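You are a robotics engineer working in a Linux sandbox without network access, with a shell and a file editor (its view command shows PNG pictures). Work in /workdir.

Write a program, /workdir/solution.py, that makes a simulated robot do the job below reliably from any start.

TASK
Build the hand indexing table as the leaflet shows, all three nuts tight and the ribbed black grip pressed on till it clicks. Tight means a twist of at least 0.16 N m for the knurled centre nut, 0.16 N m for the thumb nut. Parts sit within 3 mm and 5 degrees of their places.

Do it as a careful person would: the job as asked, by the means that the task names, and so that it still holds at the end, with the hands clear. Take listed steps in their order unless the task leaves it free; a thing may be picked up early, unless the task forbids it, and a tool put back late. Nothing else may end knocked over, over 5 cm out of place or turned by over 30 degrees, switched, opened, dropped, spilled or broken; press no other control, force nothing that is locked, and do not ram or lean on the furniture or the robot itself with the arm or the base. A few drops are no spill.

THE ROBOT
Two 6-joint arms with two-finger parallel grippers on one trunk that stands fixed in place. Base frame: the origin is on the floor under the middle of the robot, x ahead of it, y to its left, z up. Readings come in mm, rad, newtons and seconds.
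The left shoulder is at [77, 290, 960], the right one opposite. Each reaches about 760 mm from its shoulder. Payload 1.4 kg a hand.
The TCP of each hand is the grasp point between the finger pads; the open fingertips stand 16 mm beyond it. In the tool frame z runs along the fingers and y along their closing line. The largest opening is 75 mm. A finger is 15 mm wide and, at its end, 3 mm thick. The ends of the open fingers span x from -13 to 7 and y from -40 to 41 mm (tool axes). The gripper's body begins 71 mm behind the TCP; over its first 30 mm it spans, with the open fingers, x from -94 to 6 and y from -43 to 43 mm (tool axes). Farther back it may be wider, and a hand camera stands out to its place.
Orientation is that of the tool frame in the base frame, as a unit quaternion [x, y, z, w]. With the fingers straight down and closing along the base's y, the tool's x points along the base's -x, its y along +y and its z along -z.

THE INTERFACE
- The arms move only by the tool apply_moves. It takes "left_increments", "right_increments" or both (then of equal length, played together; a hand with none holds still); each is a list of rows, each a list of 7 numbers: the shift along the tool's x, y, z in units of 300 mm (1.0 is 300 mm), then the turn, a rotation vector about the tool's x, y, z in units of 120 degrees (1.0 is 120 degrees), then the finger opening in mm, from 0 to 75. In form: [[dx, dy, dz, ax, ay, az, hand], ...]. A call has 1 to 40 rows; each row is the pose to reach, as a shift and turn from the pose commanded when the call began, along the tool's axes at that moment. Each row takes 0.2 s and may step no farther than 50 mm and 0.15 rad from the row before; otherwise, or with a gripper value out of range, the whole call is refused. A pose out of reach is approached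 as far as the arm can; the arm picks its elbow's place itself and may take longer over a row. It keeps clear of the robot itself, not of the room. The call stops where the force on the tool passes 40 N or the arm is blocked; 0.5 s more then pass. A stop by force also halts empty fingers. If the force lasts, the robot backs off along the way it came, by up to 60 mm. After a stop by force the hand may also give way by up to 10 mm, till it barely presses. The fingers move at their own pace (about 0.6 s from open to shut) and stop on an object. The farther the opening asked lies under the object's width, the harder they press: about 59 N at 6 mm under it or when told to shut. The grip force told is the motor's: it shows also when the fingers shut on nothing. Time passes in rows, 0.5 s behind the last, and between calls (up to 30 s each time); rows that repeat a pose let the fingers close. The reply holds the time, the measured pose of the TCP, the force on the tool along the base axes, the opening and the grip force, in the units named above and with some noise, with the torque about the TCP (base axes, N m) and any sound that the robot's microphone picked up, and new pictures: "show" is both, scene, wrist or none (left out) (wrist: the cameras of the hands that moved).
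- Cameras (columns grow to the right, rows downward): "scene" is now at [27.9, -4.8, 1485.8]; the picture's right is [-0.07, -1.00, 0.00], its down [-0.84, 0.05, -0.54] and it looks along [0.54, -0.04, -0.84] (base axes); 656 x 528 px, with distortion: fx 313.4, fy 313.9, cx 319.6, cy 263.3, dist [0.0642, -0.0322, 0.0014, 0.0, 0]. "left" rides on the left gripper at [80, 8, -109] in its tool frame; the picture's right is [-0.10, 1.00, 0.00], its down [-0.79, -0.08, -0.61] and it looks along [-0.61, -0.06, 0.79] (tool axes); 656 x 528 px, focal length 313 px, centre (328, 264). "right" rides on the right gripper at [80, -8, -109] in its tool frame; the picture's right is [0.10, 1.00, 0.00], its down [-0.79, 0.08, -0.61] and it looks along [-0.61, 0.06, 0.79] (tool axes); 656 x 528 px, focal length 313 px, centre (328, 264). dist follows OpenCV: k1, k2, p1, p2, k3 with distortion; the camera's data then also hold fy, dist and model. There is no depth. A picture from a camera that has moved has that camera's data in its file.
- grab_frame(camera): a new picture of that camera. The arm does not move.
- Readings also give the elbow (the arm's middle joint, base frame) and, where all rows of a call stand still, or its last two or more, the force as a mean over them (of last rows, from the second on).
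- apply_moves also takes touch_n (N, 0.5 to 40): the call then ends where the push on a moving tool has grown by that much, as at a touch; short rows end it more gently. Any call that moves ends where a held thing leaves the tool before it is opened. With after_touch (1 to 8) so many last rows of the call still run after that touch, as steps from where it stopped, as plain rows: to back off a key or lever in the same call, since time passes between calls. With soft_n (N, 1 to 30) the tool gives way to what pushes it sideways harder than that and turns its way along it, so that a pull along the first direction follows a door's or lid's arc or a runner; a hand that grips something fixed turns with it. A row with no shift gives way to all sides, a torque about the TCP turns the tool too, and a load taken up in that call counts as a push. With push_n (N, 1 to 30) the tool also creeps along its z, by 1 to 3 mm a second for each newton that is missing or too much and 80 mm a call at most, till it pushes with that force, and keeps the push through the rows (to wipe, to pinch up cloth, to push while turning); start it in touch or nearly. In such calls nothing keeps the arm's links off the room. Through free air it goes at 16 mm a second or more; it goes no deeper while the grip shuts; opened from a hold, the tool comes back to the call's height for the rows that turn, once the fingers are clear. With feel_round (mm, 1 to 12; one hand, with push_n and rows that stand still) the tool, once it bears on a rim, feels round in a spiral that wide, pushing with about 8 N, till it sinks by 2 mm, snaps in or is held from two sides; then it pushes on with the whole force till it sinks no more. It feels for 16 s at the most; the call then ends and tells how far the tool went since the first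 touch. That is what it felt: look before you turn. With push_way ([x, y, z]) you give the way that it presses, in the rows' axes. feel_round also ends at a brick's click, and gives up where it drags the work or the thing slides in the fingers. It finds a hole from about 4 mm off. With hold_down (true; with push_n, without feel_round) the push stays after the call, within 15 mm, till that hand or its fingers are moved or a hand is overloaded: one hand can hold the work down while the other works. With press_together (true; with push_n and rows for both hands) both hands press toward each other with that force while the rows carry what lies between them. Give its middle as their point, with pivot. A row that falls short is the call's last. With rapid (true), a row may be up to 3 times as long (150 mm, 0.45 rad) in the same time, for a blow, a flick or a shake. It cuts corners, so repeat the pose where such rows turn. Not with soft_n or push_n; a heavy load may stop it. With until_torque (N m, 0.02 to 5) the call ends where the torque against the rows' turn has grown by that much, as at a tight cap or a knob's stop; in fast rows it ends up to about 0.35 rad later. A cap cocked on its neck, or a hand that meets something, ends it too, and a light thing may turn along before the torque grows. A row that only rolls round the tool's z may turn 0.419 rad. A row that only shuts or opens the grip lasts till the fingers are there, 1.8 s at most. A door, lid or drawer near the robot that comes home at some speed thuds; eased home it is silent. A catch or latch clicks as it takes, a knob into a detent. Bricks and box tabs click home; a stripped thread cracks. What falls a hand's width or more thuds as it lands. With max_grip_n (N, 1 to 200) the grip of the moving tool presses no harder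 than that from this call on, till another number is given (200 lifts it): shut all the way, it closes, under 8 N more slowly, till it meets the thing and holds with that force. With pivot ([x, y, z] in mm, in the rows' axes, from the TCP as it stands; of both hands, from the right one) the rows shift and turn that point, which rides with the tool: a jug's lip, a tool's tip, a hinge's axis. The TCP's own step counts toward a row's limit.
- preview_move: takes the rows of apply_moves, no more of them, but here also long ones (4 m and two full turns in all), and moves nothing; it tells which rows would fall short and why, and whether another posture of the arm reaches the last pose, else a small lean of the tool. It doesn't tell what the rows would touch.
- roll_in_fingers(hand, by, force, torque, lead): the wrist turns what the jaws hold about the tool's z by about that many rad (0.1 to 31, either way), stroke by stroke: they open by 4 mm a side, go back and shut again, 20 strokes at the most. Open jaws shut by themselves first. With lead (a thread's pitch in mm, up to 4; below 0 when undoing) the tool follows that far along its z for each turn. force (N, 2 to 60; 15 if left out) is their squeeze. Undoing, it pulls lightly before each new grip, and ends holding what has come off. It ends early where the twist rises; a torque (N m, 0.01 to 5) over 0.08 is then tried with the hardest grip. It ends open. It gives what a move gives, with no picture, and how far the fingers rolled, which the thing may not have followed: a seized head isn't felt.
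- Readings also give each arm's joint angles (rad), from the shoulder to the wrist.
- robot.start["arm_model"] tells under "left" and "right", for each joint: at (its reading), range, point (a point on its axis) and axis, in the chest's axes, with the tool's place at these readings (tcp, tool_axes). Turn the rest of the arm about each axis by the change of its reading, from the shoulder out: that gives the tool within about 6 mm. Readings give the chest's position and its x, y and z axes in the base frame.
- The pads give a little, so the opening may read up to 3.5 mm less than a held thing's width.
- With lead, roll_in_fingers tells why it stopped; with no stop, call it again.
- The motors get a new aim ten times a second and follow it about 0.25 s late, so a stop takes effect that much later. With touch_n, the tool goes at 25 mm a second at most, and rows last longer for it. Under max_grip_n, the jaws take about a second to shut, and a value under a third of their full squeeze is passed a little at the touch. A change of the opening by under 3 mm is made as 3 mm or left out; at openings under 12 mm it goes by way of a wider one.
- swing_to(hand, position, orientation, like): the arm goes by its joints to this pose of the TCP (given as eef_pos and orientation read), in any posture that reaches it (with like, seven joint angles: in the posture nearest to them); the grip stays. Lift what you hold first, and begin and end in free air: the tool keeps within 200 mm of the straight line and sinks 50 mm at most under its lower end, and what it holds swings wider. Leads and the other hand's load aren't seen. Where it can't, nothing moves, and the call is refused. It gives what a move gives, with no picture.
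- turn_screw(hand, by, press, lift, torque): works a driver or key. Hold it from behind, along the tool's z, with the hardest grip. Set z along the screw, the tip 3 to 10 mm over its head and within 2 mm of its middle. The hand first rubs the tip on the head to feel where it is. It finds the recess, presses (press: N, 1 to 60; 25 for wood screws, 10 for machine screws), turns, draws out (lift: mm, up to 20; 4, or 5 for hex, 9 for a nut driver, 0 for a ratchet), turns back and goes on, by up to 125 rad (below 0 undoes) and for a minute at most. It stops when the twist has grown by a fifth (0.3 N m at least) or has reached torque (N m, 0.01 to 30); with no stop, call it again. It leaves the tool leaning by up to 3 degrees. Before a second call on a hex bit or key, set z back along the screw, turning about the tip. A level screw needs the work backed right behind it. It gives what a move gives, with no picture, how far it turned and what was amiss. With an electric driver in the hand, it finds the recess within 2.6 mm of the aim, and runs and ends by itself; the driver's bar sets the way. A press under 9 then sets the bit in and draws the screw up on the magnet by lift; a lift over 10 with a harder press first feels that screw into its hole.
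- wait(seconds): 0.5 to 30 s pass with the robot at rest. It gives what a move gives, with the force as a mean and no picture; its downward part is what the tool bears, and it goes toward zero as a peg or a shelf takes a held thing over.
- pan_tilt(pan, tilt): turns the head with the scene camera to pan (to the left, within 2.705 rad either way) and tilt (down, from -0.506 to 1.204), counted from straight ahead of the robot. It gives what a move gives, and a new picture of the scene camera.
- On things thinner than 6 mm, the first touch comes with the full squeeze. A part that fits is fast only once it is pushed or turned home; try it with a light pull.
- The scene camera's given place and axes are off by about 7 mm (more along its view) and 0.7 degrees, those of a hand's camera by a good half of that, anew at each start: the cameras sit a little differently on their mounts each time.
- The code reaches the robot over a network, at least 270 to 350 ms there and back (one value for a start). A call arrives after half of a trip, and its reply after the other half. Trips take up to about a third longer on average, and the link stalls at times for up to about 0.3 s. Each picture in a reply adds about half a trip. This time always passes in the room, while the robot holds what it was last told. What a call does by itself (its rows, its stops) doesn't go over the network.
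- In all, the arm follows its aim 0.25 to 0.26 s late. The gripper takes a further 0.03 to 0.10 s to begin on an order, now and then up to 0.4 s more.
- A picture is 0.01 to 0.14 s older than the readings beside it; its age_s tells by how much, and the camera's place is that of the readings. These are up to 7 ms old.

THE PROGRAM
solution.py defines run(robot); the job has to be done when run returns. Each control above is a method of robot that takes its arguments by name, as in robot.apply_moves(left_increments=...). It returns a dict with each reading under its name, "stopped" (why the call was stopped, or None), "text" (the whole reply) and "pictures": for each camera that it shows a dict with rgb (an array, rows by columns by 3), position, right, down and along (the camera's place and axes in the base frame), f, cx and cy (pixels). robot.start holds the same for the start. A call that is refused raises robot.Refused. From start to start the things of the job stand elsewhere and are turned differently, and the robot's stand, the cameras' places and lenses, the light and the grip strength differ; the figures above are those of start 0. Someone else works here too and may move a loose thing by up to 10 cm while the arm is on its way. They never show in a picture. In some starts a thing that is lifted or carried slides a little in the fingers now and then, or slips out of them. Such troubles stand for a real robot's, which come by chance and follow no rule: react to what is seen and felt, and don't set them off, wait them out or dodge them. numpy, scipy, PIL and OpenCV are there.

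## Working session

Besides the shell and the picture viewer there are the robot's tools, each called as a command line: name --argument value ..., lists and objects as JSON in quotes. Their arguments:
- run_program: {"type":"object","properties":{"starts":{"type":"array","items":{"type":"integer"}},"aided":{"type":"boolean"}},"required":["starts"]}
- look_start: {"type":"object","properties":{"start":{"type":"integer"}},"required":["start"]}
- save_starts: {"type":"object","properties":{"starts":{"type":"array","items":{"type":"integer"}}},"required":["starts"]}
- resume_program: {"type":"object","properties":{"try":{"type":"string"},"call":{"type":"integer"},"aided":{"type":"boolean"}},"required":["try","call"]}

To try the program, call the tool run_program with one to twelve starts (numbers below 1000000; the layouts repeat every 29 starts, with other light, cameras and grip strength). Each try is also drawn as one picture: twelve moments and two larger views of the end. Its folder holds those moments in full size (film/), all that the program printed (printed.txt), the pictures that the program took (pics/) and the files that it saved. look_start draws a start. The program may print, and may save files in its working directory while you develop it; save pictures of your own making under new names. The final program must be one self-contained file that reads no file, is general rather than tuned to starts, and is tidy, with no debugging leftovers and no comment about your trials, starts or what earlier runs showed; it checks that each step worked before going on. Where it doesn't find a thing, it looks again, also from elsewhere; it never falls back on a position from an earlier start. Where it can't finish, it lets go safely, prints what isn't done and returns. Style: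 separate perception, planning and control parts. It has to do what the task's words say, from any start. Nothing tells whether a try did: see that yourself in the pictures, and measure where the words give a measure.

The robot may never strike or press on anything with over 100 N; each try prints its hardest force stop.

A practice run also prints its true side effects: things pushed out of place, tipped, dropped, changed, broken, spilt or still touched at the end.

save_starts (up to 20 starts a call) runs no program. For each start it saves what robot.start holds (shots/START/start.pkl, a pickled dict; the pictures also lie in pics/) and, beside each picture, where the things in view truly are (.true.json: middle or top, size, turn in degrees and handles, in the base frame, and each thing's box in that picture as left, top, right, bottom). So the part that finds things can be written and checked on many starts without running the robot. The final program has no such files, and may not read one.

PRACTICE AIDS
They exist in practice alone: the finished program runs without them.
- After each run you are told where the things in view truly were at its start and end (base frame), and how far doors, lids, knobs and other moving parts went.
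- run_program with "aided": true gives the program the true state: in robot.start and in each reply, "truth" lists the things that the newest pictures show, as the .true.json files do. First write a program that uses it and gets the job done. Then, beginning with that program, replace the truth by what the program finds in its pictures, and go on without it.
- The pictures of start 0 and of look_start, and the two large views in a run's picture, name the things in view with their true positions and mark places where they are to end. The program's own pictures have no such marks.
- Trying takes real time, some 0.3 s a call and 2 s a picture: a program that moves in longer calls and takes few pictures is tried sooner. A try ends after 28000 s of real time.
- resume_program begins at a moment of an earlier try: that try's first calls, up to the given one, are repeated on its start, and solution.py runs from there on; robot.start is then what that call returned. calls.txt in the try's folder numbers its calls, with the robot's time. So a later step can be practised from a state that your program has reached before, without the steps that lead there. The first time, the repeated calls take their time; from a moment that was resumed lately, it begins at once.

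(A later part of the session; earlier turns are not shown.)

```bash
cd /workdir && cat src/g_planning.py
```

```text
# ======================================================================================
# Planning: grasps that work at both ends, places to set things down, and free paths
# ======================================================================================

# A stance is a tool pose, the free way out of it, the fingers' opening there and the room they have.
Stance = namedtuple("Stance", "T back opening room", defaults=[0])
Transfer = namedtuple("Transfer", "cost part arm pick grasp place goal final", defaults=[False])  # final: to a seat
Drag = namedtuple("Drag", "cost part arm pick by leaving")
SLACK = 0.035
JOINT_LEVERS = np.array([550, 550, 420, 260, 200, 110])  # mm that the hand may move for a rad of each joint
LIFTS = (0, 35, 70, 120, 180)
AMPLE = 6  # mm of room round the fingers
HANDY = np.array([380, 0])  # the place on the bench that both arms reach best
APRON = 265  # mm of bench before the spindle
LEEWAY = 38  # mm that a thing which is no part of the table may be shifted
TIP_TURNS = np.array([leaning(lean) @ rot(X * side * DEG) @ rot(Z * roll * DEG)
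                      for lean in range(-20, 66, 5) for side in (-25, 0, 25) for roll in range(-105, 106, 15)])


def top_of(shape, T, point):
    """The highest place of a body that the fingertips meet when they come down over a point."""
    above, back = np.r_[point[:2], BENCH + 200], inv(T)
    rays = np.array([0 * X, X, -X, Y, -Y]) * 6.5 - 190 * Z
    depth = shape.cast(carry(back, above), rays @ back[:3, :3].T)[0].min()
    return above - 190 * min(depth, 1.05) * Z


def screwed(poses, degrees):
    """For every 15 of so many degrees, the poses after that much of a clockwise turn."""
    angles = np.arange(15, degrees + 1, 15) * DEG
    return poses @ spin(Z, -angles)[:, None] if degrees else np.zeros((0, *poses.shape))


class Planner:
    """Plans for one arm among given bodies."""

    def __init__(self, arm, bodies):
        self.arm, self.model = arm, arm.model
        self.bodies = list(bodies) + [(PLATFORM, self.model.frame(self.model.x))]

    def clearance(self, T, opening, load=None, also=(), enough=15.0, skim=False):
        """The least gap round the hand; load is a body in the tool's frame that rides along. To skim is to mind the
        bench only where it would be touched."""
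        pieces = [(finger_shape(round(opening)), T, 0), (WRIST, T, 6)] + ([(load[0], T @ load[1], 0)] if load else [])
        least = enough
        for shape, place, margin in pieces:
            height = carry(place, shape.corners)[:, 2].min() - BENCH - margin
            least = least if skim and height > 1.5 else min(least, height)
            for other, where in self.bodies + list(also):
                if least > 0:
                    least = min(least, gap(shape, place, other, where, least + margin) - margin)
        return least

    def strain(self, T):
        """A cost for tool poses that grows near the joints' limits, infinite beyond them."""
        q = self.model.joints(T)
        slack = self.model.chain.slack(q)
        cost = 0.04 / np.maximum(slack, 0.01) + 0.05 * q[..., 5] ** 2 + 0.3 * (q[..., 4] - np.pi / 2) ** 2
        return np.where(slack > SLACK, cost, np.inf)

    def ranked(self, *stages):
        """The indices and costs of the moves whose tool poses are in reach at all stages."""
        cost = np.max([self.strain(tools) for tools in stages], axis=0)
        return [(k, cost[k]) for k in np.argsort(cost) if np.isfinite(cost[k])]

    def detour(self, tools):
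        """A cost for the tool poses other than that which the hand already hovers for."""
        if self.arm.over is None:
            return np.ones(len(tools))
        offsets = inv(self.arm.over) @ tools
        near = (np.linalg.norm(offsets[:, :3, 3], axis=1) < 15) & (np.trace(offsets, axis1=1, axis2=2) > 3.92)
        return 1.0 - near

    def stance(self, T, openings, margin, body=None):
        """The roomiest way for the hand in and out at a pose round a body; None where it hasn't the margin. With
        each opening goes the room that is enough for it."""
        also, best = [body] if body else [], Stance(T, None, None, margin)
        for opening, enough in openings:
            there = self.clearance(T, opening, enough=enough, skim=True) if enough > best.room else margin
            if there <= best.room or self.clearance(T, opening, also=also, enough=1) < min(margin, 0.5):
                continue
            for back in (-T[:3, 2], unit(Z - T[:3, 2]), Z):
                room = there if there > best.room and np.isfinite(self.strain(shifted(T, 70 * back))) else margin
                for distance in (8, 18, 32, 50, 70):
                    if room > best.room:
                        room = self.clearance(shifted(T, distance * back), opening, None, also, room + 1, True)
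                        room = min(room, there)
                best = Stance(T, back, opening, room) if room > best.room else best
        return best if best.opening is not None else None

    def pick_stance(self, kind, place, grasp, T):
        openings = [(min(75, grasp.width + extra), enough) for extra, enough in ((20, AMPLE), (14, 5.5), (10, 4.5))]
        stance = self.stance(T, openings, 2.0, (kind.shape, place))
        if stance and all(self.clearance(shifted(T, Z * d), grasp.width, enough=3) > 2 for d in (12, 25)):
            return stance
        return None

    def can_take(self, part, room=0):
        """Whether there is any grasp for a part as it lies that leaves the fingers some room."""
        grasps, same = part.holds()
        for grasp in sorted(grasps, key=lambda grasp: grasp.cost):
            tools = part.T @ same @ grasp.T
            for k, _ in self.ranked(tools, shifted(tools, 25 * Z)):
                stance = self.pick_stance(part.kind, part.T, grasp, tools[k])
                if stance and stance.room > room:
                    return True
        return False

    def place_stance(self, kind, goal, grasp, travel, turned=()):
        """The stance for leaving a part at goal, coming along -travel; turned are tool poses that follow."""
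        T = goal @ grasp.T
        stance = self.stance(T, [(grasp.width + 8, 1.6), (grasp.width + 5.5, 1.3)], 1.0, (kind.shape, goal))
        if (stance and all(self.clearance(shifted(T, travel * s), grasp.width, enough=2) > 1 for s in (0.3, 0.65, 1))
                and all(self.clearance(P, grasp.width + 8, enough=3) > 2 for P in turned)):
            return stance
        return None

    def transfer(self, part, place, goals, travel, turn=0.0, best=None):
        """The cheapest way to take a part at place to one of the goals, entering along -travel and then turning it
        clockwise; best is the plan to beat."""
        kind, (grasps, same), turned, options = part.kind, part.holds(), screwed(goals, turn), []
        for g, grasp in enumerate(grasps):
            own, tools = grasp.cost + part.mishaps[self.arm.side] + part.mishaps[grasp], place @ same @ grasp.T
            detours = self.detour(tools)
            for k, pick_cost in self.ranked(tools, shifted(tools, 25 * Z)) if not best or own < best.cost else ():
                hold = same[k] @ grasp.T
                for n, cost in self.ranked(goals @ hold, shifted(goals @ hold, travel), *turned[2::3] @ hold):
                    options.append((own + pick_cost + detours[k] + cost, g, k, n))
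        picks, places = {}, {}
        for cost, g, k, n in sorted(options):
            if best and cost >= best.cost:
                break
            grasp, hold = grasps[g], same[k] @ grasps[g].T
            key = (g, (goals[n] @ hold + 0.01).round(1).tobytes())
            if picks.get((g, k), True) and key not in places:
                places[key] = self.place_stance(kind, goals[n] @ same[k], grasp, travel, turned[:, n] @ hold)
            if places.get(key) and (g, k) not in picks:
                picks[g, k] = self.pick_stance(kind, place, grasp, place @ hold)
            if places.get(key) and picks[g, k]:
                cost += 0.7 * (AMPLE - picks[g, k].room)
                if not best or cost < best.cost:
                    best = Transfer(cost, part, self.arm, picks[g, k], grasp, places[key], goals[n])
        return best

    def tip(self, part, place, spot, best=None):
        """The cheapest way to take an overturned part at place and to set it down on a spot, tipped by a right angle."""
        for grasp, tipped in part.rest.tippings:
            tools, goals = place @ part.rest.same @ grasp.T, pose(spot * [1, 1, 0]) @ turns(Z, 10) @ tipped
            detours, own = self.detour(tools), part.mishaps[self.arm.side] + part.mishaps[grasp]
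            picks = sorted((cost + detours[k], k) for k, cost in self.ranked(tools, shifted(tools, 25 * Z)))
            picks = ((cost, self.pick_stance(part.kind, place, grasp, tools[k])) for cost, k in picks)
            ends = ((cost, self.place_stance(part.kind, goals[n], grasp, 30 * Z), goals[n])
                    for n, cost in self.ranked(goals @ grasp.T, shifted(goals @ grasp.T, 30 * Z)))
            pick = next((pick for pick in picks if pick[1] and pick[1].room > 3), None)
            end = pick and next((end for end in ends if end[1]), None)
            if end and (not best or own + pick[0] + end[0] < best.cost):
                best = Transfer(own + pick[0] + end[0], part, self.arm, pick[1], grasp, *end[1:])
        return best

    def drag(self, part, point, moves, best=None):
        """The cheapest way to draw a part by one of some (cost, shift) moves, with the shut fingertips on a point."""
        turns = rot(Z * self.azimuth(point)) @ TIP_TURNS
        tips = np.c_[-np.tanh(6 * turns[:, 2, :2]) * [6.25, 2.8], np.full(len(turns), 15.5)]
        tools = np.array([pose(point - R @ tip, R) for R, tip in zip(turns, tips)])
        own = 2 * (np.arccos(np.clip(-turns[:, 2, 2], -1, 1)) / 0.7) ** 2 + self.detour(tools)
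        options = [(move_cost + own[k] + cost, k, m) for m, (move_cost, by) in enumerate(moves)
                   for k, cost in self.ranked(tools, shifted(tools, by), shifted(tools, 20 * Z))]
        stances = {}
        for cost, k, m in sorted(options):
            if best and cost >= best.cost:
                break
            if k not in stances:
                clear = self.clearance(shifted(tools[k], 2 * Z), 0, also=[(part.shape, part.T)], enough=1) > 0
                stances[k] = clear and self.stance(tools[k], [(0, 8)], 3.0)
            stance, by = stances[k], moves[m][1]
            if stance and all(self.clearance(shifted(stance.T, share * by), 0, enough=9, skim=True) > stance.room - 1
                              for share in (1, 0.5, 0.25, 0.75)):
                leaving, cost = self.stance(shifted(stance.T, by + 8 * Z), [(0, 4)], 3.0), cost + 0.6 * (8 - stance.room)
                if leaving and (not best or cost < best.cost):
                    best = Drag(cost, part, self.arm, stance, by, leaving)
        return best

    def free(self, postures, opening, load, margin):
        """Whether the hand keeps margin(tool pose) on the joints' straight ways through some postures."""
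        for q_from, q_to in zip(postures, postures[1:]):
            count = 2 + int(np.abs(q_to - q_from) @ JOINT_LEVERS / 14)
            for T in self.model.tool(np.linspace(q_from, q_to, count)[1:]):
                least = margin(T)
                if self.clearance(T, opening, load, enough=max(least, 0) + 1) <= least:
                    return False
        return True

    def raised(self, q, height):
        """The joints with the hand lifted by about height, and drawn in where reach demands it."""
        T = self.model.tool(q)
        inward = unit((self.model.chain.points[0] - T[:3, 3]) * [1, 1, 0])
        for share in (0, 0.3, 0.6, 1):
            higher = self.model.joints(shifted(T, height * (Z + share * inward)))
            if self.model.chain.slack(higher) > 0:
                return higher
        return q - np.array([0, height / 450, 0, 0, 0, 0])

    def route(self, q_from, q_to, opening, load=None):
        """Joint waypoints of the lowest free way between two postures, or None. Away from its ends it keeps the more
        room the farther the load sticks out, since that may swing."""
        def margin(T):
            return min(wanted, *(room + growth * np.linalg.norm((T - end)[:2, 3]) for end, room in zip(ends, rooms)))

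        wanted = max(12, 0.25 * np.linalg.norm(carry(load[1], load[0].corners), axis=1).max()) if load else 12
        ends = self.model.tool(np.array([q_from, q_to]))
        rooms = [self.clearance(T, opening, load, enough=wanted + 2) - 2 for T in ends]
        for growth in (0.2, 0):
            for first, second in sorted(((a, b) for a in LIFTS for b in LIFTS), key=sum):
                postures = [self.raised(q, lift) for q, lift in ((q_from, first), (q_to, second)) if lift]
                if self.free([q_from, *postures, q_to], opening, load, margin):
                    return [*postures, q_to]
            wanted = 8
        return None

    def lead_in(self, T, opening, load):
        """A tool pose a little off T from which a load has the freest straight way to it."""
        def room(way):
            return min(self.clearance(shifted(T, d * way), opening, load, enough=3) for d in (8, 16, 25))

        ways = [way for way in (Z, unit(Z - T[:3, 2]), -T[:3, 2]) if np.isfinite(self.strain(shifted(T, 25 * way)))]
        return shifted(T, 25 * max(ways, key=room, default=0.3 * Z))

    def azimuth(self, point):
        outward = point - self.model.chain.points[0]
        return np.arctan2(outward[1], outward[0])

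    def outlook(self, target, distance, yaw, lean):
        """The tool pose whose camera looks at a point; yaw and lean count from the arm's own plane."""
        R = rot(Z * self.azimuth(target)) @ leaning(lean) @ rot(-Z * yaw * DEG)
        return pose(target - R @ (self.model.mount()[:3, 3] + distance * unit(np.array([-0.3, 0, 0.95]))), R)

    def stroke(self, T, centre, opening):
        """The tool poses of a long free clockwise turn about the vertical through centre, and where T is in it."""
        tools = spin(Z, np.arange(24, -25, -1) * 7.5 * DEG, centre) @ T
        strain = np.r_[np.maximum(self.strain(tools), self.strain(shifted(tools, 10 * Z))), np.inf]
        ends = [24, 24]
        while ends[1] - ends[0] < 26 and np.isfinite(strain[24]):
            side = int(strain[ends[1] + 1] < strain[ends[0] - 1])
            k = ends[side] + 2 * side - 1
            if not np.isfinite(strain[k]):
                break
            if self.clearance(tools[k], opening) < 1:
                strain[k] = np.inf
            else:
                ends[side] = k
        return tools[ends[0]:ends[1] + 1], 24 - ends[0]


class Strategist:
    """Chooses which of some arms does a thing and how, by a detour where there is no direct way."""

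    def __init__(self, world, arms):
        self.world, self.arms = world, arms

    def planners(self, part=None):
        return [Planner(arm, self.world.bodies(part)) for arm in self.arms]

    def transfer(self, part, place, goals, travel, turn=0.0, best=None):
        for planner in self.planners(part):
            best = planner.transfer(part, place, goals, travel, turn, best)
        return best

    def seats(self, part):
        """The poses in which a part may be fitted, the way back from them, and the degrees that it is then turned."""
        kind = part.kind
        goals = np.vstack([seat @ kind.alike for seat in self.world.open_seats(part)])
        return goals, -kind.way * (kind.entry + 5), 90 * bool(kind.squeeze)

    def to_seat(self, part, place, best=None):
        return self.transfer(part, place, *self.seats(part), best)

    def amend(self, plan):
        """The plan with a goal and a stance that suit how the part now sits in the fingers, or None."""
        planner, load = Planner(plan.arm, self.world.bodies(plan.part)), plan.arm.load
        (goals, travel, turn), grasp = self.seats(plan.part), Grasp(inv(load.T), plan.grasp.width, 0)
        tools, turned = goals @ grasp.T, screwed(goals, turn) @ grasp.T
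        for n, _ in planner.ranked(tools, shifted(tools, travel), *turned[2::3]):
            stance = planner.place_stance(plan.part.kind, goals[n], grasp, travel, turned[:, n])
            if stance:
                return plan._replace(place=stance, goal=goals[n])
        return None

    def spots(self, part):
        """Free places on the bench for a part, the handiest first."""
        places = self.world.base[:3, 3] + np.mgrid[-230:61:20, -300:301:20, 0:1].reshape(3, -1).T
        room = np.min([shape.distance(carry(inv(T), places + 8 * Z))
                       for shape, T in self.world.bodies(part) + self.world.needed(STEPS)], axis=0)
        room = np.minimum(room, places[:, 0] - self.world.base[0, 3] + APRON)
        room -= np.linalg.norm(part.kind.shape.corners - part.kind.shape.middle, axis=1).max()
        cost = np.linalg.norm(places[:, :2] - HANDY, axis=1) / 120 - np.minimum(room, 50) / 15
        cost[(room < 15) | (places[:, 0] < 290)] = np.inf
        while np.isfinite(cost.min()):
            place = places[cost.argmin()]
            yield place
            cost[np.linalg.norm(places - place, axis=1) < 70] = np.inf

    def to_upright(self, part, place):
        """A way to tip an overturned part at a place towards its usual rest."""
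        best = None
        for spot in islice(self.spots(part), 3):
            for planner in self.planners(part) if best is None else ():
                best = planner.tip(part, place, spot, best)
        return best

    def set_aside(self, part):
        """A way to bring a part to a place from which it can be set upright, or be fitted when its turn comes."""
        if not any(planner.can_take(part) for planner in self.planners(part)):
            return None
        onward = self.to_upright if part.overturned else Strategist(self.world.foreseen(part.kind), self.arms).to_seat
        rest = part.rest if part.overturned else part.kind.rests[0]
        for spot in islice(self.spots(part), 4):
            stops = [flat(*spot[:2], 0, yaw) @ rest.T for yaw in np.arange(0, rest.yaws[1] + 0.1, 0.52)]
            suits = np.array([bool(onward(part, stop)) for stop in stops])
            surely = suits & np.roll(suits, 1) & np.roll(suits, -1)
            for chosen in (surely, suits & ~surely):
                goals = [stop @ part.holds()[1] for stop in compress(stops, chosen)]
                plan = goals and self.transfer(part, part.T, np.vstack(goals), 30 * Z)
                if plan:
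                    return plan
        return None

    def slides(self, part):
        """The (cost, shift) of the straight ways along which a part can slide without tipping or meeting a thing."""
        def gaps(T, bodies):
            return np.array([gap(part.shape, T, *body, 45) for body in bodies])

        def awkwardness(T):
            tight = gaps(T, needed).min()
            return (np.linalg.norm(T[:2, 3] - HANDY) / 120 + 3 * np.exp(-gaps(T, bodies) / 15).sum()
                    + 3 * np.exp(-tight / 15) + 6 * (tight < AMPLE))

        bodies, needed, moves = self.world.bodies(part), self.world.needed(STEPS), []
        turn = rot(Z * heading(part.T @ inv(part.rest.T)))
        size = np.ptp(carry(part.rest.T, part.shape.corners), axis=0)
        height = top_of(part.shape, part.T, part.middle)[2] - BENCH
        longest = 110 if part.kind.seats and not part.in_holder else LEEWAY - part.dragged
        least, now = np.minimum(gaps(part.T, bodies) - 0.5, 5), awkwardness(part.T)
        for way in turns(Z, 15)[:, :3, 0]:
            if np.all(0.5 * height * np.abs(way[:2]) <= size[:2] / 2 - 2.9):
                for length in (length for length in (6, 13, 24, 36, 48, 62, 76, 92, 108) if length <= longest):
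                    T = shifted(part.T, length * turn @ way)
                    if (gaps(T, bodies) < least).any():
                        break
                    moves.append((awkwardness(T) - now + length / 200, length * turn @ way))
        return [move for move in moves if move[0] < 0 and np.linalg.norm(move[1]) > 12]

    def drag(self, part):
        """A way to draw a part to a handier place, by its middle or, if it is long, by its leading end."""
        moves, best = self.slides(part) if part.rest is not None else [], None
        size = np.ptp(part.shape.corners, axis=0)
        end = 0.27 * size.max() * part.T[:3, size.argmax()]
        for offset in (0 * end, end, -end) if size.max() > 2 * np.median(size) else (0 * end,):
            leading = [(cost + offset.any(), by) for cost, by in moves if by @ offset >= 0]
            for planner in self.planners(part):
                best = planner.drag(part, top_of(part.shape, part.T, part.middle + offset), leading, best)
        return best

    def relocate(self, part):
        plan = self.set_aside(part) if part.kind.seats else None
        return plan if plan and plan.pick.room > 3.5 else self.drag(part) or plan

    def fetch(self, parts):
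        """The best way to bring one of some like parts to a seat, or else to a place from which that can be done."""
        best = None
        for part in parts:
            best = best if part.overturned else self.to_seat(part, part.T, best)
        if best is None:
            detours = ((part.overturned and self.to_upright(part, part.T)) or self.relocate(part) for part in parts
                       if not part.overturned or part.rest.tippings)
            return next(filter(None, detours), None)
        awkward = not best.part.in_holder and (best.pick.room < 3 or best.part.mishaps.total() >= 2)
        return (awkward and self.drag(best.part)) or best._replace(final=True)

    def in_the_way(self, kind):
        """The loose things that lie where the parts of a kind have to pass."""
        return [part for part in self.world.parts if part.loose and part.kind is not kind
                and any(gap(part.shape, part.T, *body) < 4 for body in self.world.needed([kind]))]

    def hemmed_in(self, part):
        """Whether the steps before a part's own will make it hard to take."""
        earlier = self.world.needed(STEPS[:STEPS.index(part.kind)])
        if part.in_holder or not any(gap(part.shape, part.T, *body, 150) < 150 for body in earlier):
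            return False
        later = Strategist(self.world.foreseen(part.kind), self.arms)
        return not any(planner.can_take(part, 4.4) for planner in later.planners(part))

    def laying(self, arm):
        """A stance in which an arm can lay its load on the bench."""
        part, hold = arm.load.part, inv(arm.load.first)
        planner = Planner(arm, self.world.bodies(part))
        for spot in self.spots(part):
            tools = pose(spot * [1, 1, 0]) @ turns(Z, 15) @ set_down(part.kind.shape, arm.load.lay) @ hold
            for n, _ in planner.ranked(tools, shifted(tools, 30 * Z)):
                stance = planner.stance(tools[n], [(min(75, arm.load.width + 12), 4)], 1.0)
                if stance:
                    return stance
        return None

    def screwing(self, part):
        """The arm, grasp and tool poses of the best stroke for a nut on its stud."""
        best, centre = (-np.inf, None), part.seat[:3, 3]
        for planner in self.planners(part):
            for grasp in part.kind.grasps:
                T = flat(*(centre + Z), planner.azimuth(centre)) @ grasp.T
                if (27 - 3 * grasp.cost > best[0] and np.isfinite(planner.strain(shifted(T, 50 * Z)))
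                        and planner.clearance(T, grasp.width + 10) > 1):
                    tools, _ = planner.stroke(T, centre, grasp.width + 10)
                    merit = len(tools) - 3 * grasp.cost - 2 * part.mishaps[planner.arm.side]
                    if len(tools) > 5 and merit > best[0]:
                        best = merit, (planner.arm, grasp, tools)
        return best[1]

    def viewpoint(self, target, yaw, distance):
        """An arm and a free tool pose from which its camera looks at a point."""
        views = [(planner.strain(T) + (lean / 30) ** 2, planner, T) for planner in self.planners()
                 for lean in range(-10, 70, 10) for T in [planner.outlook(target, distance, yaw, lean)]]
        for cost, planner, T in sorted(views, key=lambda view: view[0]):
            if np.isfinite(cost) and planner.clearance(T, 75) > 10:
                return planner.arm, T
        return None
```

```bash
cd /workdir && cat src/i_skills.py
```

```text
# ======================================================================================
# Control II: what a hand can do with a part, each thing checked by sight or touch
# ======================================================================================

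TIGHT = 0.26  # N m as read at the wrist: the 0.16 that is asked for, the wrist's friction and a margin


class Hands:
    def __init__(self, robot, world):
        self.world, self.arms = world, [Arm(robot, side) for side in ("left", "right")]
        self.strategist = Strategist(world, self.arms)

    def planner(self, arm, part=None):
        others = [body for other in self.arms if other is not arm for body in other.bodies()]
        return Planner(arm, self.world.bodies(part) + others)

    def look(self, arm):
        eye = Eye(arm, arm.view(), self.world)
        eye.see_base()
        return eye

    def sight(self, arm, goal):
        """Looks at the held part; returns the tool's pose that brings it to goal."""
        if not self.look(arm).see_load():
            raise Trouble("it isn't seen in the fingers")
        return goal @ inv(arm.load.T)

    def travel(self, arm, T, opening=75):
        """Takes a hand through free air; empty fingers that are wider than opening close to that."""
        load = arm.load and arm.load.body
        target, opening = arm.model.joints(T), min(opening, arm.opening)
        width = arm.width if load else opening
        route = np.isfinite(target).all() and self.planner(arm).route(arm.q, target, width, load)
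        if not route:
            raise Trouble(f"there is no free way for the {arm.side} arm")
        arm.exit = arm.over = None
        try:
            arm.glide(route, opening)
            log('  travel', arm.side, len(route), 'off %.1f' % apart(arm.T, T)[0])
            if apart(arm.T, T)[0] > 25:
                raise Stopped(f"the {arm.side} hand is held off its way")
        except Stopped:
            arm.exit = Stance(shifted(arm.T, 45 * Z), Z, opening)
            raise
        if apart(arm.T, T)[0] > 10:
            arm.trust_readings()

    @staticmethod
    def park_pose(arm):
        foot = arm.chain.points[0]
        return pose([foot[0] + 200, 1.45 * foot[1], 1000], np.diag([-1.0, 1, -1]))

    def park(self, but=None):
        for arm in self.arms:
            if arm is not but and apart(arm.T, self.park_pose(arm))[0] > 50:
                self.travel(arm, self.park_pose(arm))

    def look_at(self, point, yaw=0, distance=210):
        """A look at a point with whichever hand gets there best; None if neither does."""
        arm, T = self.strategist.viewpoint(point, yaw, distance) or (None, None)
        if arm is None:
            return None
        self.park(but=arm)
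        self.travel(arm, T)
        return self.look(arm)

    def stand_off(self, plan, distances, room):
        """The nearest of some poses on the way in to a part at which the hand has room."""
        planner, pick = self.planner(plan.arm), plan.pick
        stops = [T for T in (shifted(pick.T, d * pick.back) for d in distances) if np.isfinite(planner.strain(T))]
        return max(stops, key=lambda T: planner.clearance(T, pick.opening, enough=room),
                   default=shifted(pick.T, distances[0] * pick.back))

    def hover(self, plan):
        """Brings a hand over a part and looks where that and its neighbours truly lie."""
        arm, part = plan.arm, plan.part
        self.park(but=arm)
        self.travel(arm, self.stand_off(plan, (70, 95, 120), 10), plan.pick.opening)
        arm.over, eye = plan.pick.T, self.look(arm)
        if not (eye.see_part(part, 30) or eye.see_part(part, 140)):
            part.lose(part.T)
            raise Trouble("it isn't where it was")
        eye.see_around(part.middle, but=part)

    def close_in(self, plan):
        """Takes a last, near look at a part; returns the tool's pose for taking it."""
        arm, part, before = plan.arm, plan.part, plan.part.T
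        arm.exit, arm.over = plan.pick._replace(T=arm.T), None
        arm.settle(self.stand_off(plan, (28, 42, 56, 70), AMPLE), plan.pick.opening)
        if not self.look(arm).see_part(part, 12) or np.any(np.greater(apart(before, part.T), (6, 0.25))):
            raise Trouble("it doesn't lie as it did a moment ago")
        return part.T @ inv(before) @ plan.pick.T

    def drag(self, plan):
        """Presses the shut fingertips on a part and draws it over the bench."""
        arm, part, length = plan.arm, plan.part, np.linalg.norm(plan.by)
        target, press = self.close_in(plan), min(3 + part.mishaps.total(), 7)
        arm.line(shifted(target, 4 * Z), 5)
        arm.line(shifted(target, -5 * Z), 2)
        start, before = pose([*target[:2, 3], arm.T[2, 3]], target[:3, :3]), part.T
        log('   touch', (arm.T - target)[:3, 3].round(1), 'by', plan.by.round(0))
        path = arm.model.joints(np.array([shifted(start, s * plan.by) for s in np.linspace(0, 1, int(length / 3))]))
        try:
            arm.play(arm.lead(path), push=0.5 * (press + part.kind.weight) * unit(plan.by) - press * Z)
            arm.play(np.array([arm.q] * 2))
        finally:
            part.T = shifted(before, (arm.T - start)[:3, 3] * [1, 1, 0])
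            part.dragged, part.handled = part.dragged + length, True
            arm.exit = plan.leaving._replace(T=shifted(arm.T, 12 * Z + 65 * plan.leaving.back))
        arm.line(shifted(arm.T, 12 * Z), 3)
        self.back_out(arm)
        if not self.look(arm).see_part(part, 20 + length):
            part.lose(part.T)
            raise Trouble("it isn't seen where it was drawn to")
        log('   dragged', (part.T - before)[:3, 3].round(1), 'turned %.0f' % (apart(before, part.T)[1] / DEG))
        part.dragged += apart(before, part.T)[0] - length
        if apart(before, part.T)[0] < 0.3 * length:
            raise Trouble("the fingertips slide over it")

    def grasp(self, plan):
        """Goes down on a part from over it and closes the fingers."""
        arm, part, hold = plan.arm, plan.part, inv(plan.part.T) @ plan.pick.T
        target = self.close_in(plan)
        arm.line(target, 6)
        for _ in range(2):
            if apart(arm.T, target)[0] > 1.5:
                arm.line(target)
        at = inv(arm.T) @ part.T
        arm.fingers(0, max_grip_n=70 if part.kind.weight > 1 else 45)
        if abs(arm.width + 0.5 - plan.grasp.width) > 3:
            raise Trouble(f"the fingers closed to {arm.width} mm instead of {plan.grasp.width}")
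        held = from_twist(to_twist(at @ hold) * [1, 0, 1, 0, 1, 0]) @ inv(hold)
        log('   gripped', arm.width, arm.reply[arm.side + '_grasp_force'], 'room %.1f' % plan.pick.room)
        arm.load = Load(part, arm.width, held, held, held, part.T[:3, :3])
        self.world.lift(part)
        arm.exit = Stance(shifted(arm.T, 25 * Z), Z, plan.pick.opening)

    def present(self, plan):
        """Brings the held part to just before its seat's entry; returns the plan, amended if the part has slid."""
        arm, kind = plan.arm, plan.part.kind
        entry, planner, settled = -kind.way * (kind.entry + 4), self.planner(arm), 0
        for _ in range(6):
            seated = self.sight(arm, plan.goal)
            slid = np.any(np.greater(apart(seated, plan.place.T), (4, 5 * DEG)))
            if slid and (planner.clearance(seated, arm.width + 5) < 0 or np.isinf(planner.strain(shifted(seated, entry)))):
                plan = self.strategist.amend(plan)
                log('   AMEND', plan is not None)
                if plan is None:
                    raise Trouble("it has slid too far in the fingers")
                seated = plan.place.T
            target = shifted(seated, entry)
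            distance, angle = apart(arm.T, target)
            aside = np.linalg.norm(np.cross((target - arm.T)[:3, 3], kind.way))
            if distance > 38 or angle > 8 * DEG or (distance > 10 and planner.clearance(
                    shifted(target, (arm.T - target)[:3, 3] / 2), arm.width, arm.load.body, enough=1) < 0):
                self.travel(arm, planner.lead_in(target, arm.width, arm.load.body))
            elif settled < 2 and (aside > 1.2 or distance > 4):
                arm.settle(target)
                settled += 1
            else:
                return plan
        raise Trouble("it keeps sliding in the fingers")

    def feed(self, arm, goal, tolerance=2.0):
        """Feeds the held part along its way to goal. Where it bears on a rim it is slid towards the middle, where it
        jams it is wiggled."""
        def offset():
            whole = (goal - arm.T @ arm.load.T)[:3, 3]
            return whole @ way, whole - way * (whole @ way)

        seated, way, force, stuck = goal @ inv(arm.load.T), arm.load.part.kind.way, 0.5, 0
        for _ in range(50):
            before, aside = offset()
            guess = 0.12 * stuck * rot(way * 2.4 * stuck) @ X
            toward = unit(aside + guess)
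            if not stuck:
                step = min(14, before + 6)
                arm.line(shifted(seated, way * (step - before)), 2.5)
            elif stuck % 3 == 0 or (stuck == 1 and np.linalg.norm(aside) < 0.6):
                arm.wiggle(shifted(seated, -way * before), way, min(1 + stuck // 4, 4))
            else:
                arm.slide(shifted(seated, guess + 0.8 * toward - way * before), 2 * way + force * toward)
            free = before - offset()[0] > (2.5 if stuck else step - 5) and offset()[0] > tolerance
            if not free:
                seated = self.sight(arm, goal)
                log('   feed', stuck, 'depth %.1f' % offset()[0], 'aside', offset()[1].round(1), 'f %.2f' % force, 'off %.1f' % depth_off(arm.T @ arm.load.T, goal, way, arm.model.camera(arm.q)[:3, 3]))
                if offset()[0] < 5 and depth_off(arm.T @ arm.load.T, goal, way, arm.model.camera(arm.q)[:3, 3]) < tolerance:
                    return
                if stuck % 3:
                    force = np.clip(force + np.clip(0.15 * ((offset()[1] + guess) @ toward + 0.8), -0.4, 0.35), 0.2, 2.5)
            stuck = 0 if free else stuck + 1
            if stuck > 18:
                break
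        raise Miss(f"it stays {offset()[0]:.0f} mm short of its seat")

    @staticmethod
    def is_fast(arm, way):
        """Whether the held part withstands a light pull against the way it went on."""
        arm.play(np.array([arm.q] * 2))
        before = arm.T
        arm.line(shifted(before, -8 * way), 2.5)
        given = (before - arm.T)[:3, 3] @ way
        log('   pull', given)
        if given < 4.2:
            arm.line(before, 2.5)
        return given < 4.2

    def press_on(self, arm, goal):
        """Slides the held grip on its shaft and pushes ever harder till it clicks."""
        way = arm.load.part.kind.way
        self.feed(arm, shifted(goal, -7 * way))
        ramp_up_and_down = np.interp(range(12), [-1, 4, 6, 11], [0, 1, 1, 0])[:, None]
        for force in (4, 18, 24, 30):
            q = arm.model.joints(self.sight(arm, goal))
            with suppress(Stopped):
                arm.play(np.array([q] * 12), push=force * ramp_up_and_down * way, max_grip_n=200)
            if any(sound in str(arm.reply.get("heard")) for sound in ("snap", "click")):
                return
        if not self.is_fast(arm, way):
            raise Miss("it doesn't click on")

    def start_nut(self, arm, goal):
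        """Sets the held nut on its stud and gives it a first turn."""
        part = arm.load.part
        self.feed(arm, shifted(goal, (part.kind.entry - 1.5) * Z), 2.5)
        T = shifted(goal @ inv(arm.load.T), (part.kind.entry - 3) * Z)
        tools, first = self.planner(arm, part).stroke(T, goal[:3, 3], arm.width + 6)
        log('   first stroke', len(tools), first)
        arm.play(arm.lead(arm.model.joints(tools[first:])), push=-Z, max_grip_n=part.kind.squeeze)
        arm.exit = arm.exit._replace(T=shifted(arm.T, 15 * Z))
        if not self.is_fast(arm, -Z):
            raise Miss("it doesn't catch its thread")

    def tighten(self, part):
        """Turns a nut down its stud stroke by stroke till it is tight; returns the arm that did it."""
        arm, grasp, tools = self.strategist.screwing(part) or (None, None, None)
        if arm is None:
            raise Trouble("there is no room to turn it")
        part.mishaps[arm.side] += 1
        opening, squeeze, middle = grasp.width + 10, part.kind.squeeze, len(tools) // 2
        log('   stroke', arm.side, len(tools), grasp.cost)
        self.park(but=arm)
        self.travel(arm, shifted(tools[middle], 40 * Z), opening)
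        self.look(arm)
        arm.settle(shifted(tools[middle], 22 * Z), opening)
        self.look(arm)
        q = arm.model.joints(tools)
        try:
            arm.line(tools[middle], 5)
            for _ in range(12 * 48 // len(q)):
                if self.turn(arm, q, grasp.width, squeeze) > 0.11:
                    twist = self.try_twist(arm, q[max(0, middle - 3):], grasp.width, squeeze)
                    if twist >= TIGHT:
                        return arm
                    squeeze += 6 * (twist > 0.15)
            raise Trouble("it doesn't get tight")
        finally:
            arm.exit = Stance(shifted(arm.T, 35 * Z), Z, opening)

    @staticmethod
    def swing_back(arm, stroke):
        """Takes the open fingers back along a stroke to its start."""
        arm.play(arm.lead(stroke[np.abs(stroke - arm.q).sum(1).argmin()::-1]))

    def turn(self, arm, stroke, width, squeeze):
        """Grips a nut at the start of a stroke, turns and opens; returns the twist that was felt at the end."""
        self.swing_back(arm, stroke)
        try:
            arm.play(arm.lead(np.vstack([stroke[:1], stroke[:1], stroke])), 0, max_grip_n=squeeze)
            twist = arm.twist
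        except Stopped:  # the robot takes fingers that slip far round a nut for a lost hold
            twist = np.inf
        log('   turn', twist, 'lag', ((arm.aim - arm.q) / DEG).round(1), 'w', arm.width, arm.reply[arm.side + '_grasp_force'])
        if abs(arm.width + 0.5 - width) > 3:
            raise Trouble(f"the fingers closed to {arm.width} mm instead of {width}")
        arm.play(np.array([arm.q] * 2), width + 10)
        return twist

    def try_twist(self, arm, stroke, width, squeeze):
        """Turns a nut on in small steps; returns the greatest twist that it withstood."""
        self.swing_back(arm, stroke)
        arm.fingers(0, max_grip_n=squeeze)
        twists = []
        for before, q in zip(stroke, stroke[1:9]):
            with suppress(Stopped):
                arm.play(arm.lead(np.linspace(before, q, 3)[1:]))
                twists.append(arm.twist)
            if max(twists, default=0) >= TIGHT:
                break
        log('   twists', twists)
        arm.play(np.array([arm.q] * 2), width + 10)
        return max(twists, default=0)

    def release(self, arm, stance, place):
        """Lets go of the held part, which then is at a place, and backs out."""
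        arm.load.part.T, arm.load = place, None
        arm.play(np.array([arm.q] * 2))
        arm.exit = stance._replace(T=shifted(arm.T, 70 * stance.back))
        self.back_out(arm)

    @staticmethod
    def back_out(arm):
        """Draws a hand out to free air, with the fingers open unless they hold a part."""
        way_out, arm.exit = arm.exit, None
        if way_out and not arm.load:
            arm.fingers(way_out.opening)
        if way_out:
            path = arm.straight(pose(way_out.T[:3, 3], arm.T[:3, :3]), 5)
            path = path[arm.chain.slack(path) > min(0.01, arm.chain.slack(arm.q) - 0.005)]
            if len(path):
                arm.play(arm.lead(path[np.r_[:min(5, len(path) - 1), 5:len(path) - 1:2, len(path) - 1]]))

    def lay(self, arm, stance):
        """Lays the held part on the bench; one that has swung in the fingers swings back as it is set down."""
        def droop(T):
            return BENCH - carry(stance.T @ T, part.kind.shape.corners)[:, 2].min()

        part, load = arm.load.part, arm.load
        self.look(arm).see_load()
        self.travel(arm, shifted(stance.T, (28 + max(0, droop(load.T))) * Z))
        self.look(arm).see_load()
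        arm.exit = stance._replace(T=arm.T, back=Z)
        held = load.T if droop(load.T) < 6 else load.first
        arm.line(shifted(stance.T, (droop(held) - 2.5) * Z), 4)
        part.lose(arm.T @ held)
        self.release(arm, stance, level(part.last, part.rest.T))
        if not self.look(arm).see_part(part, 40):
            part.lose(part.last)
```

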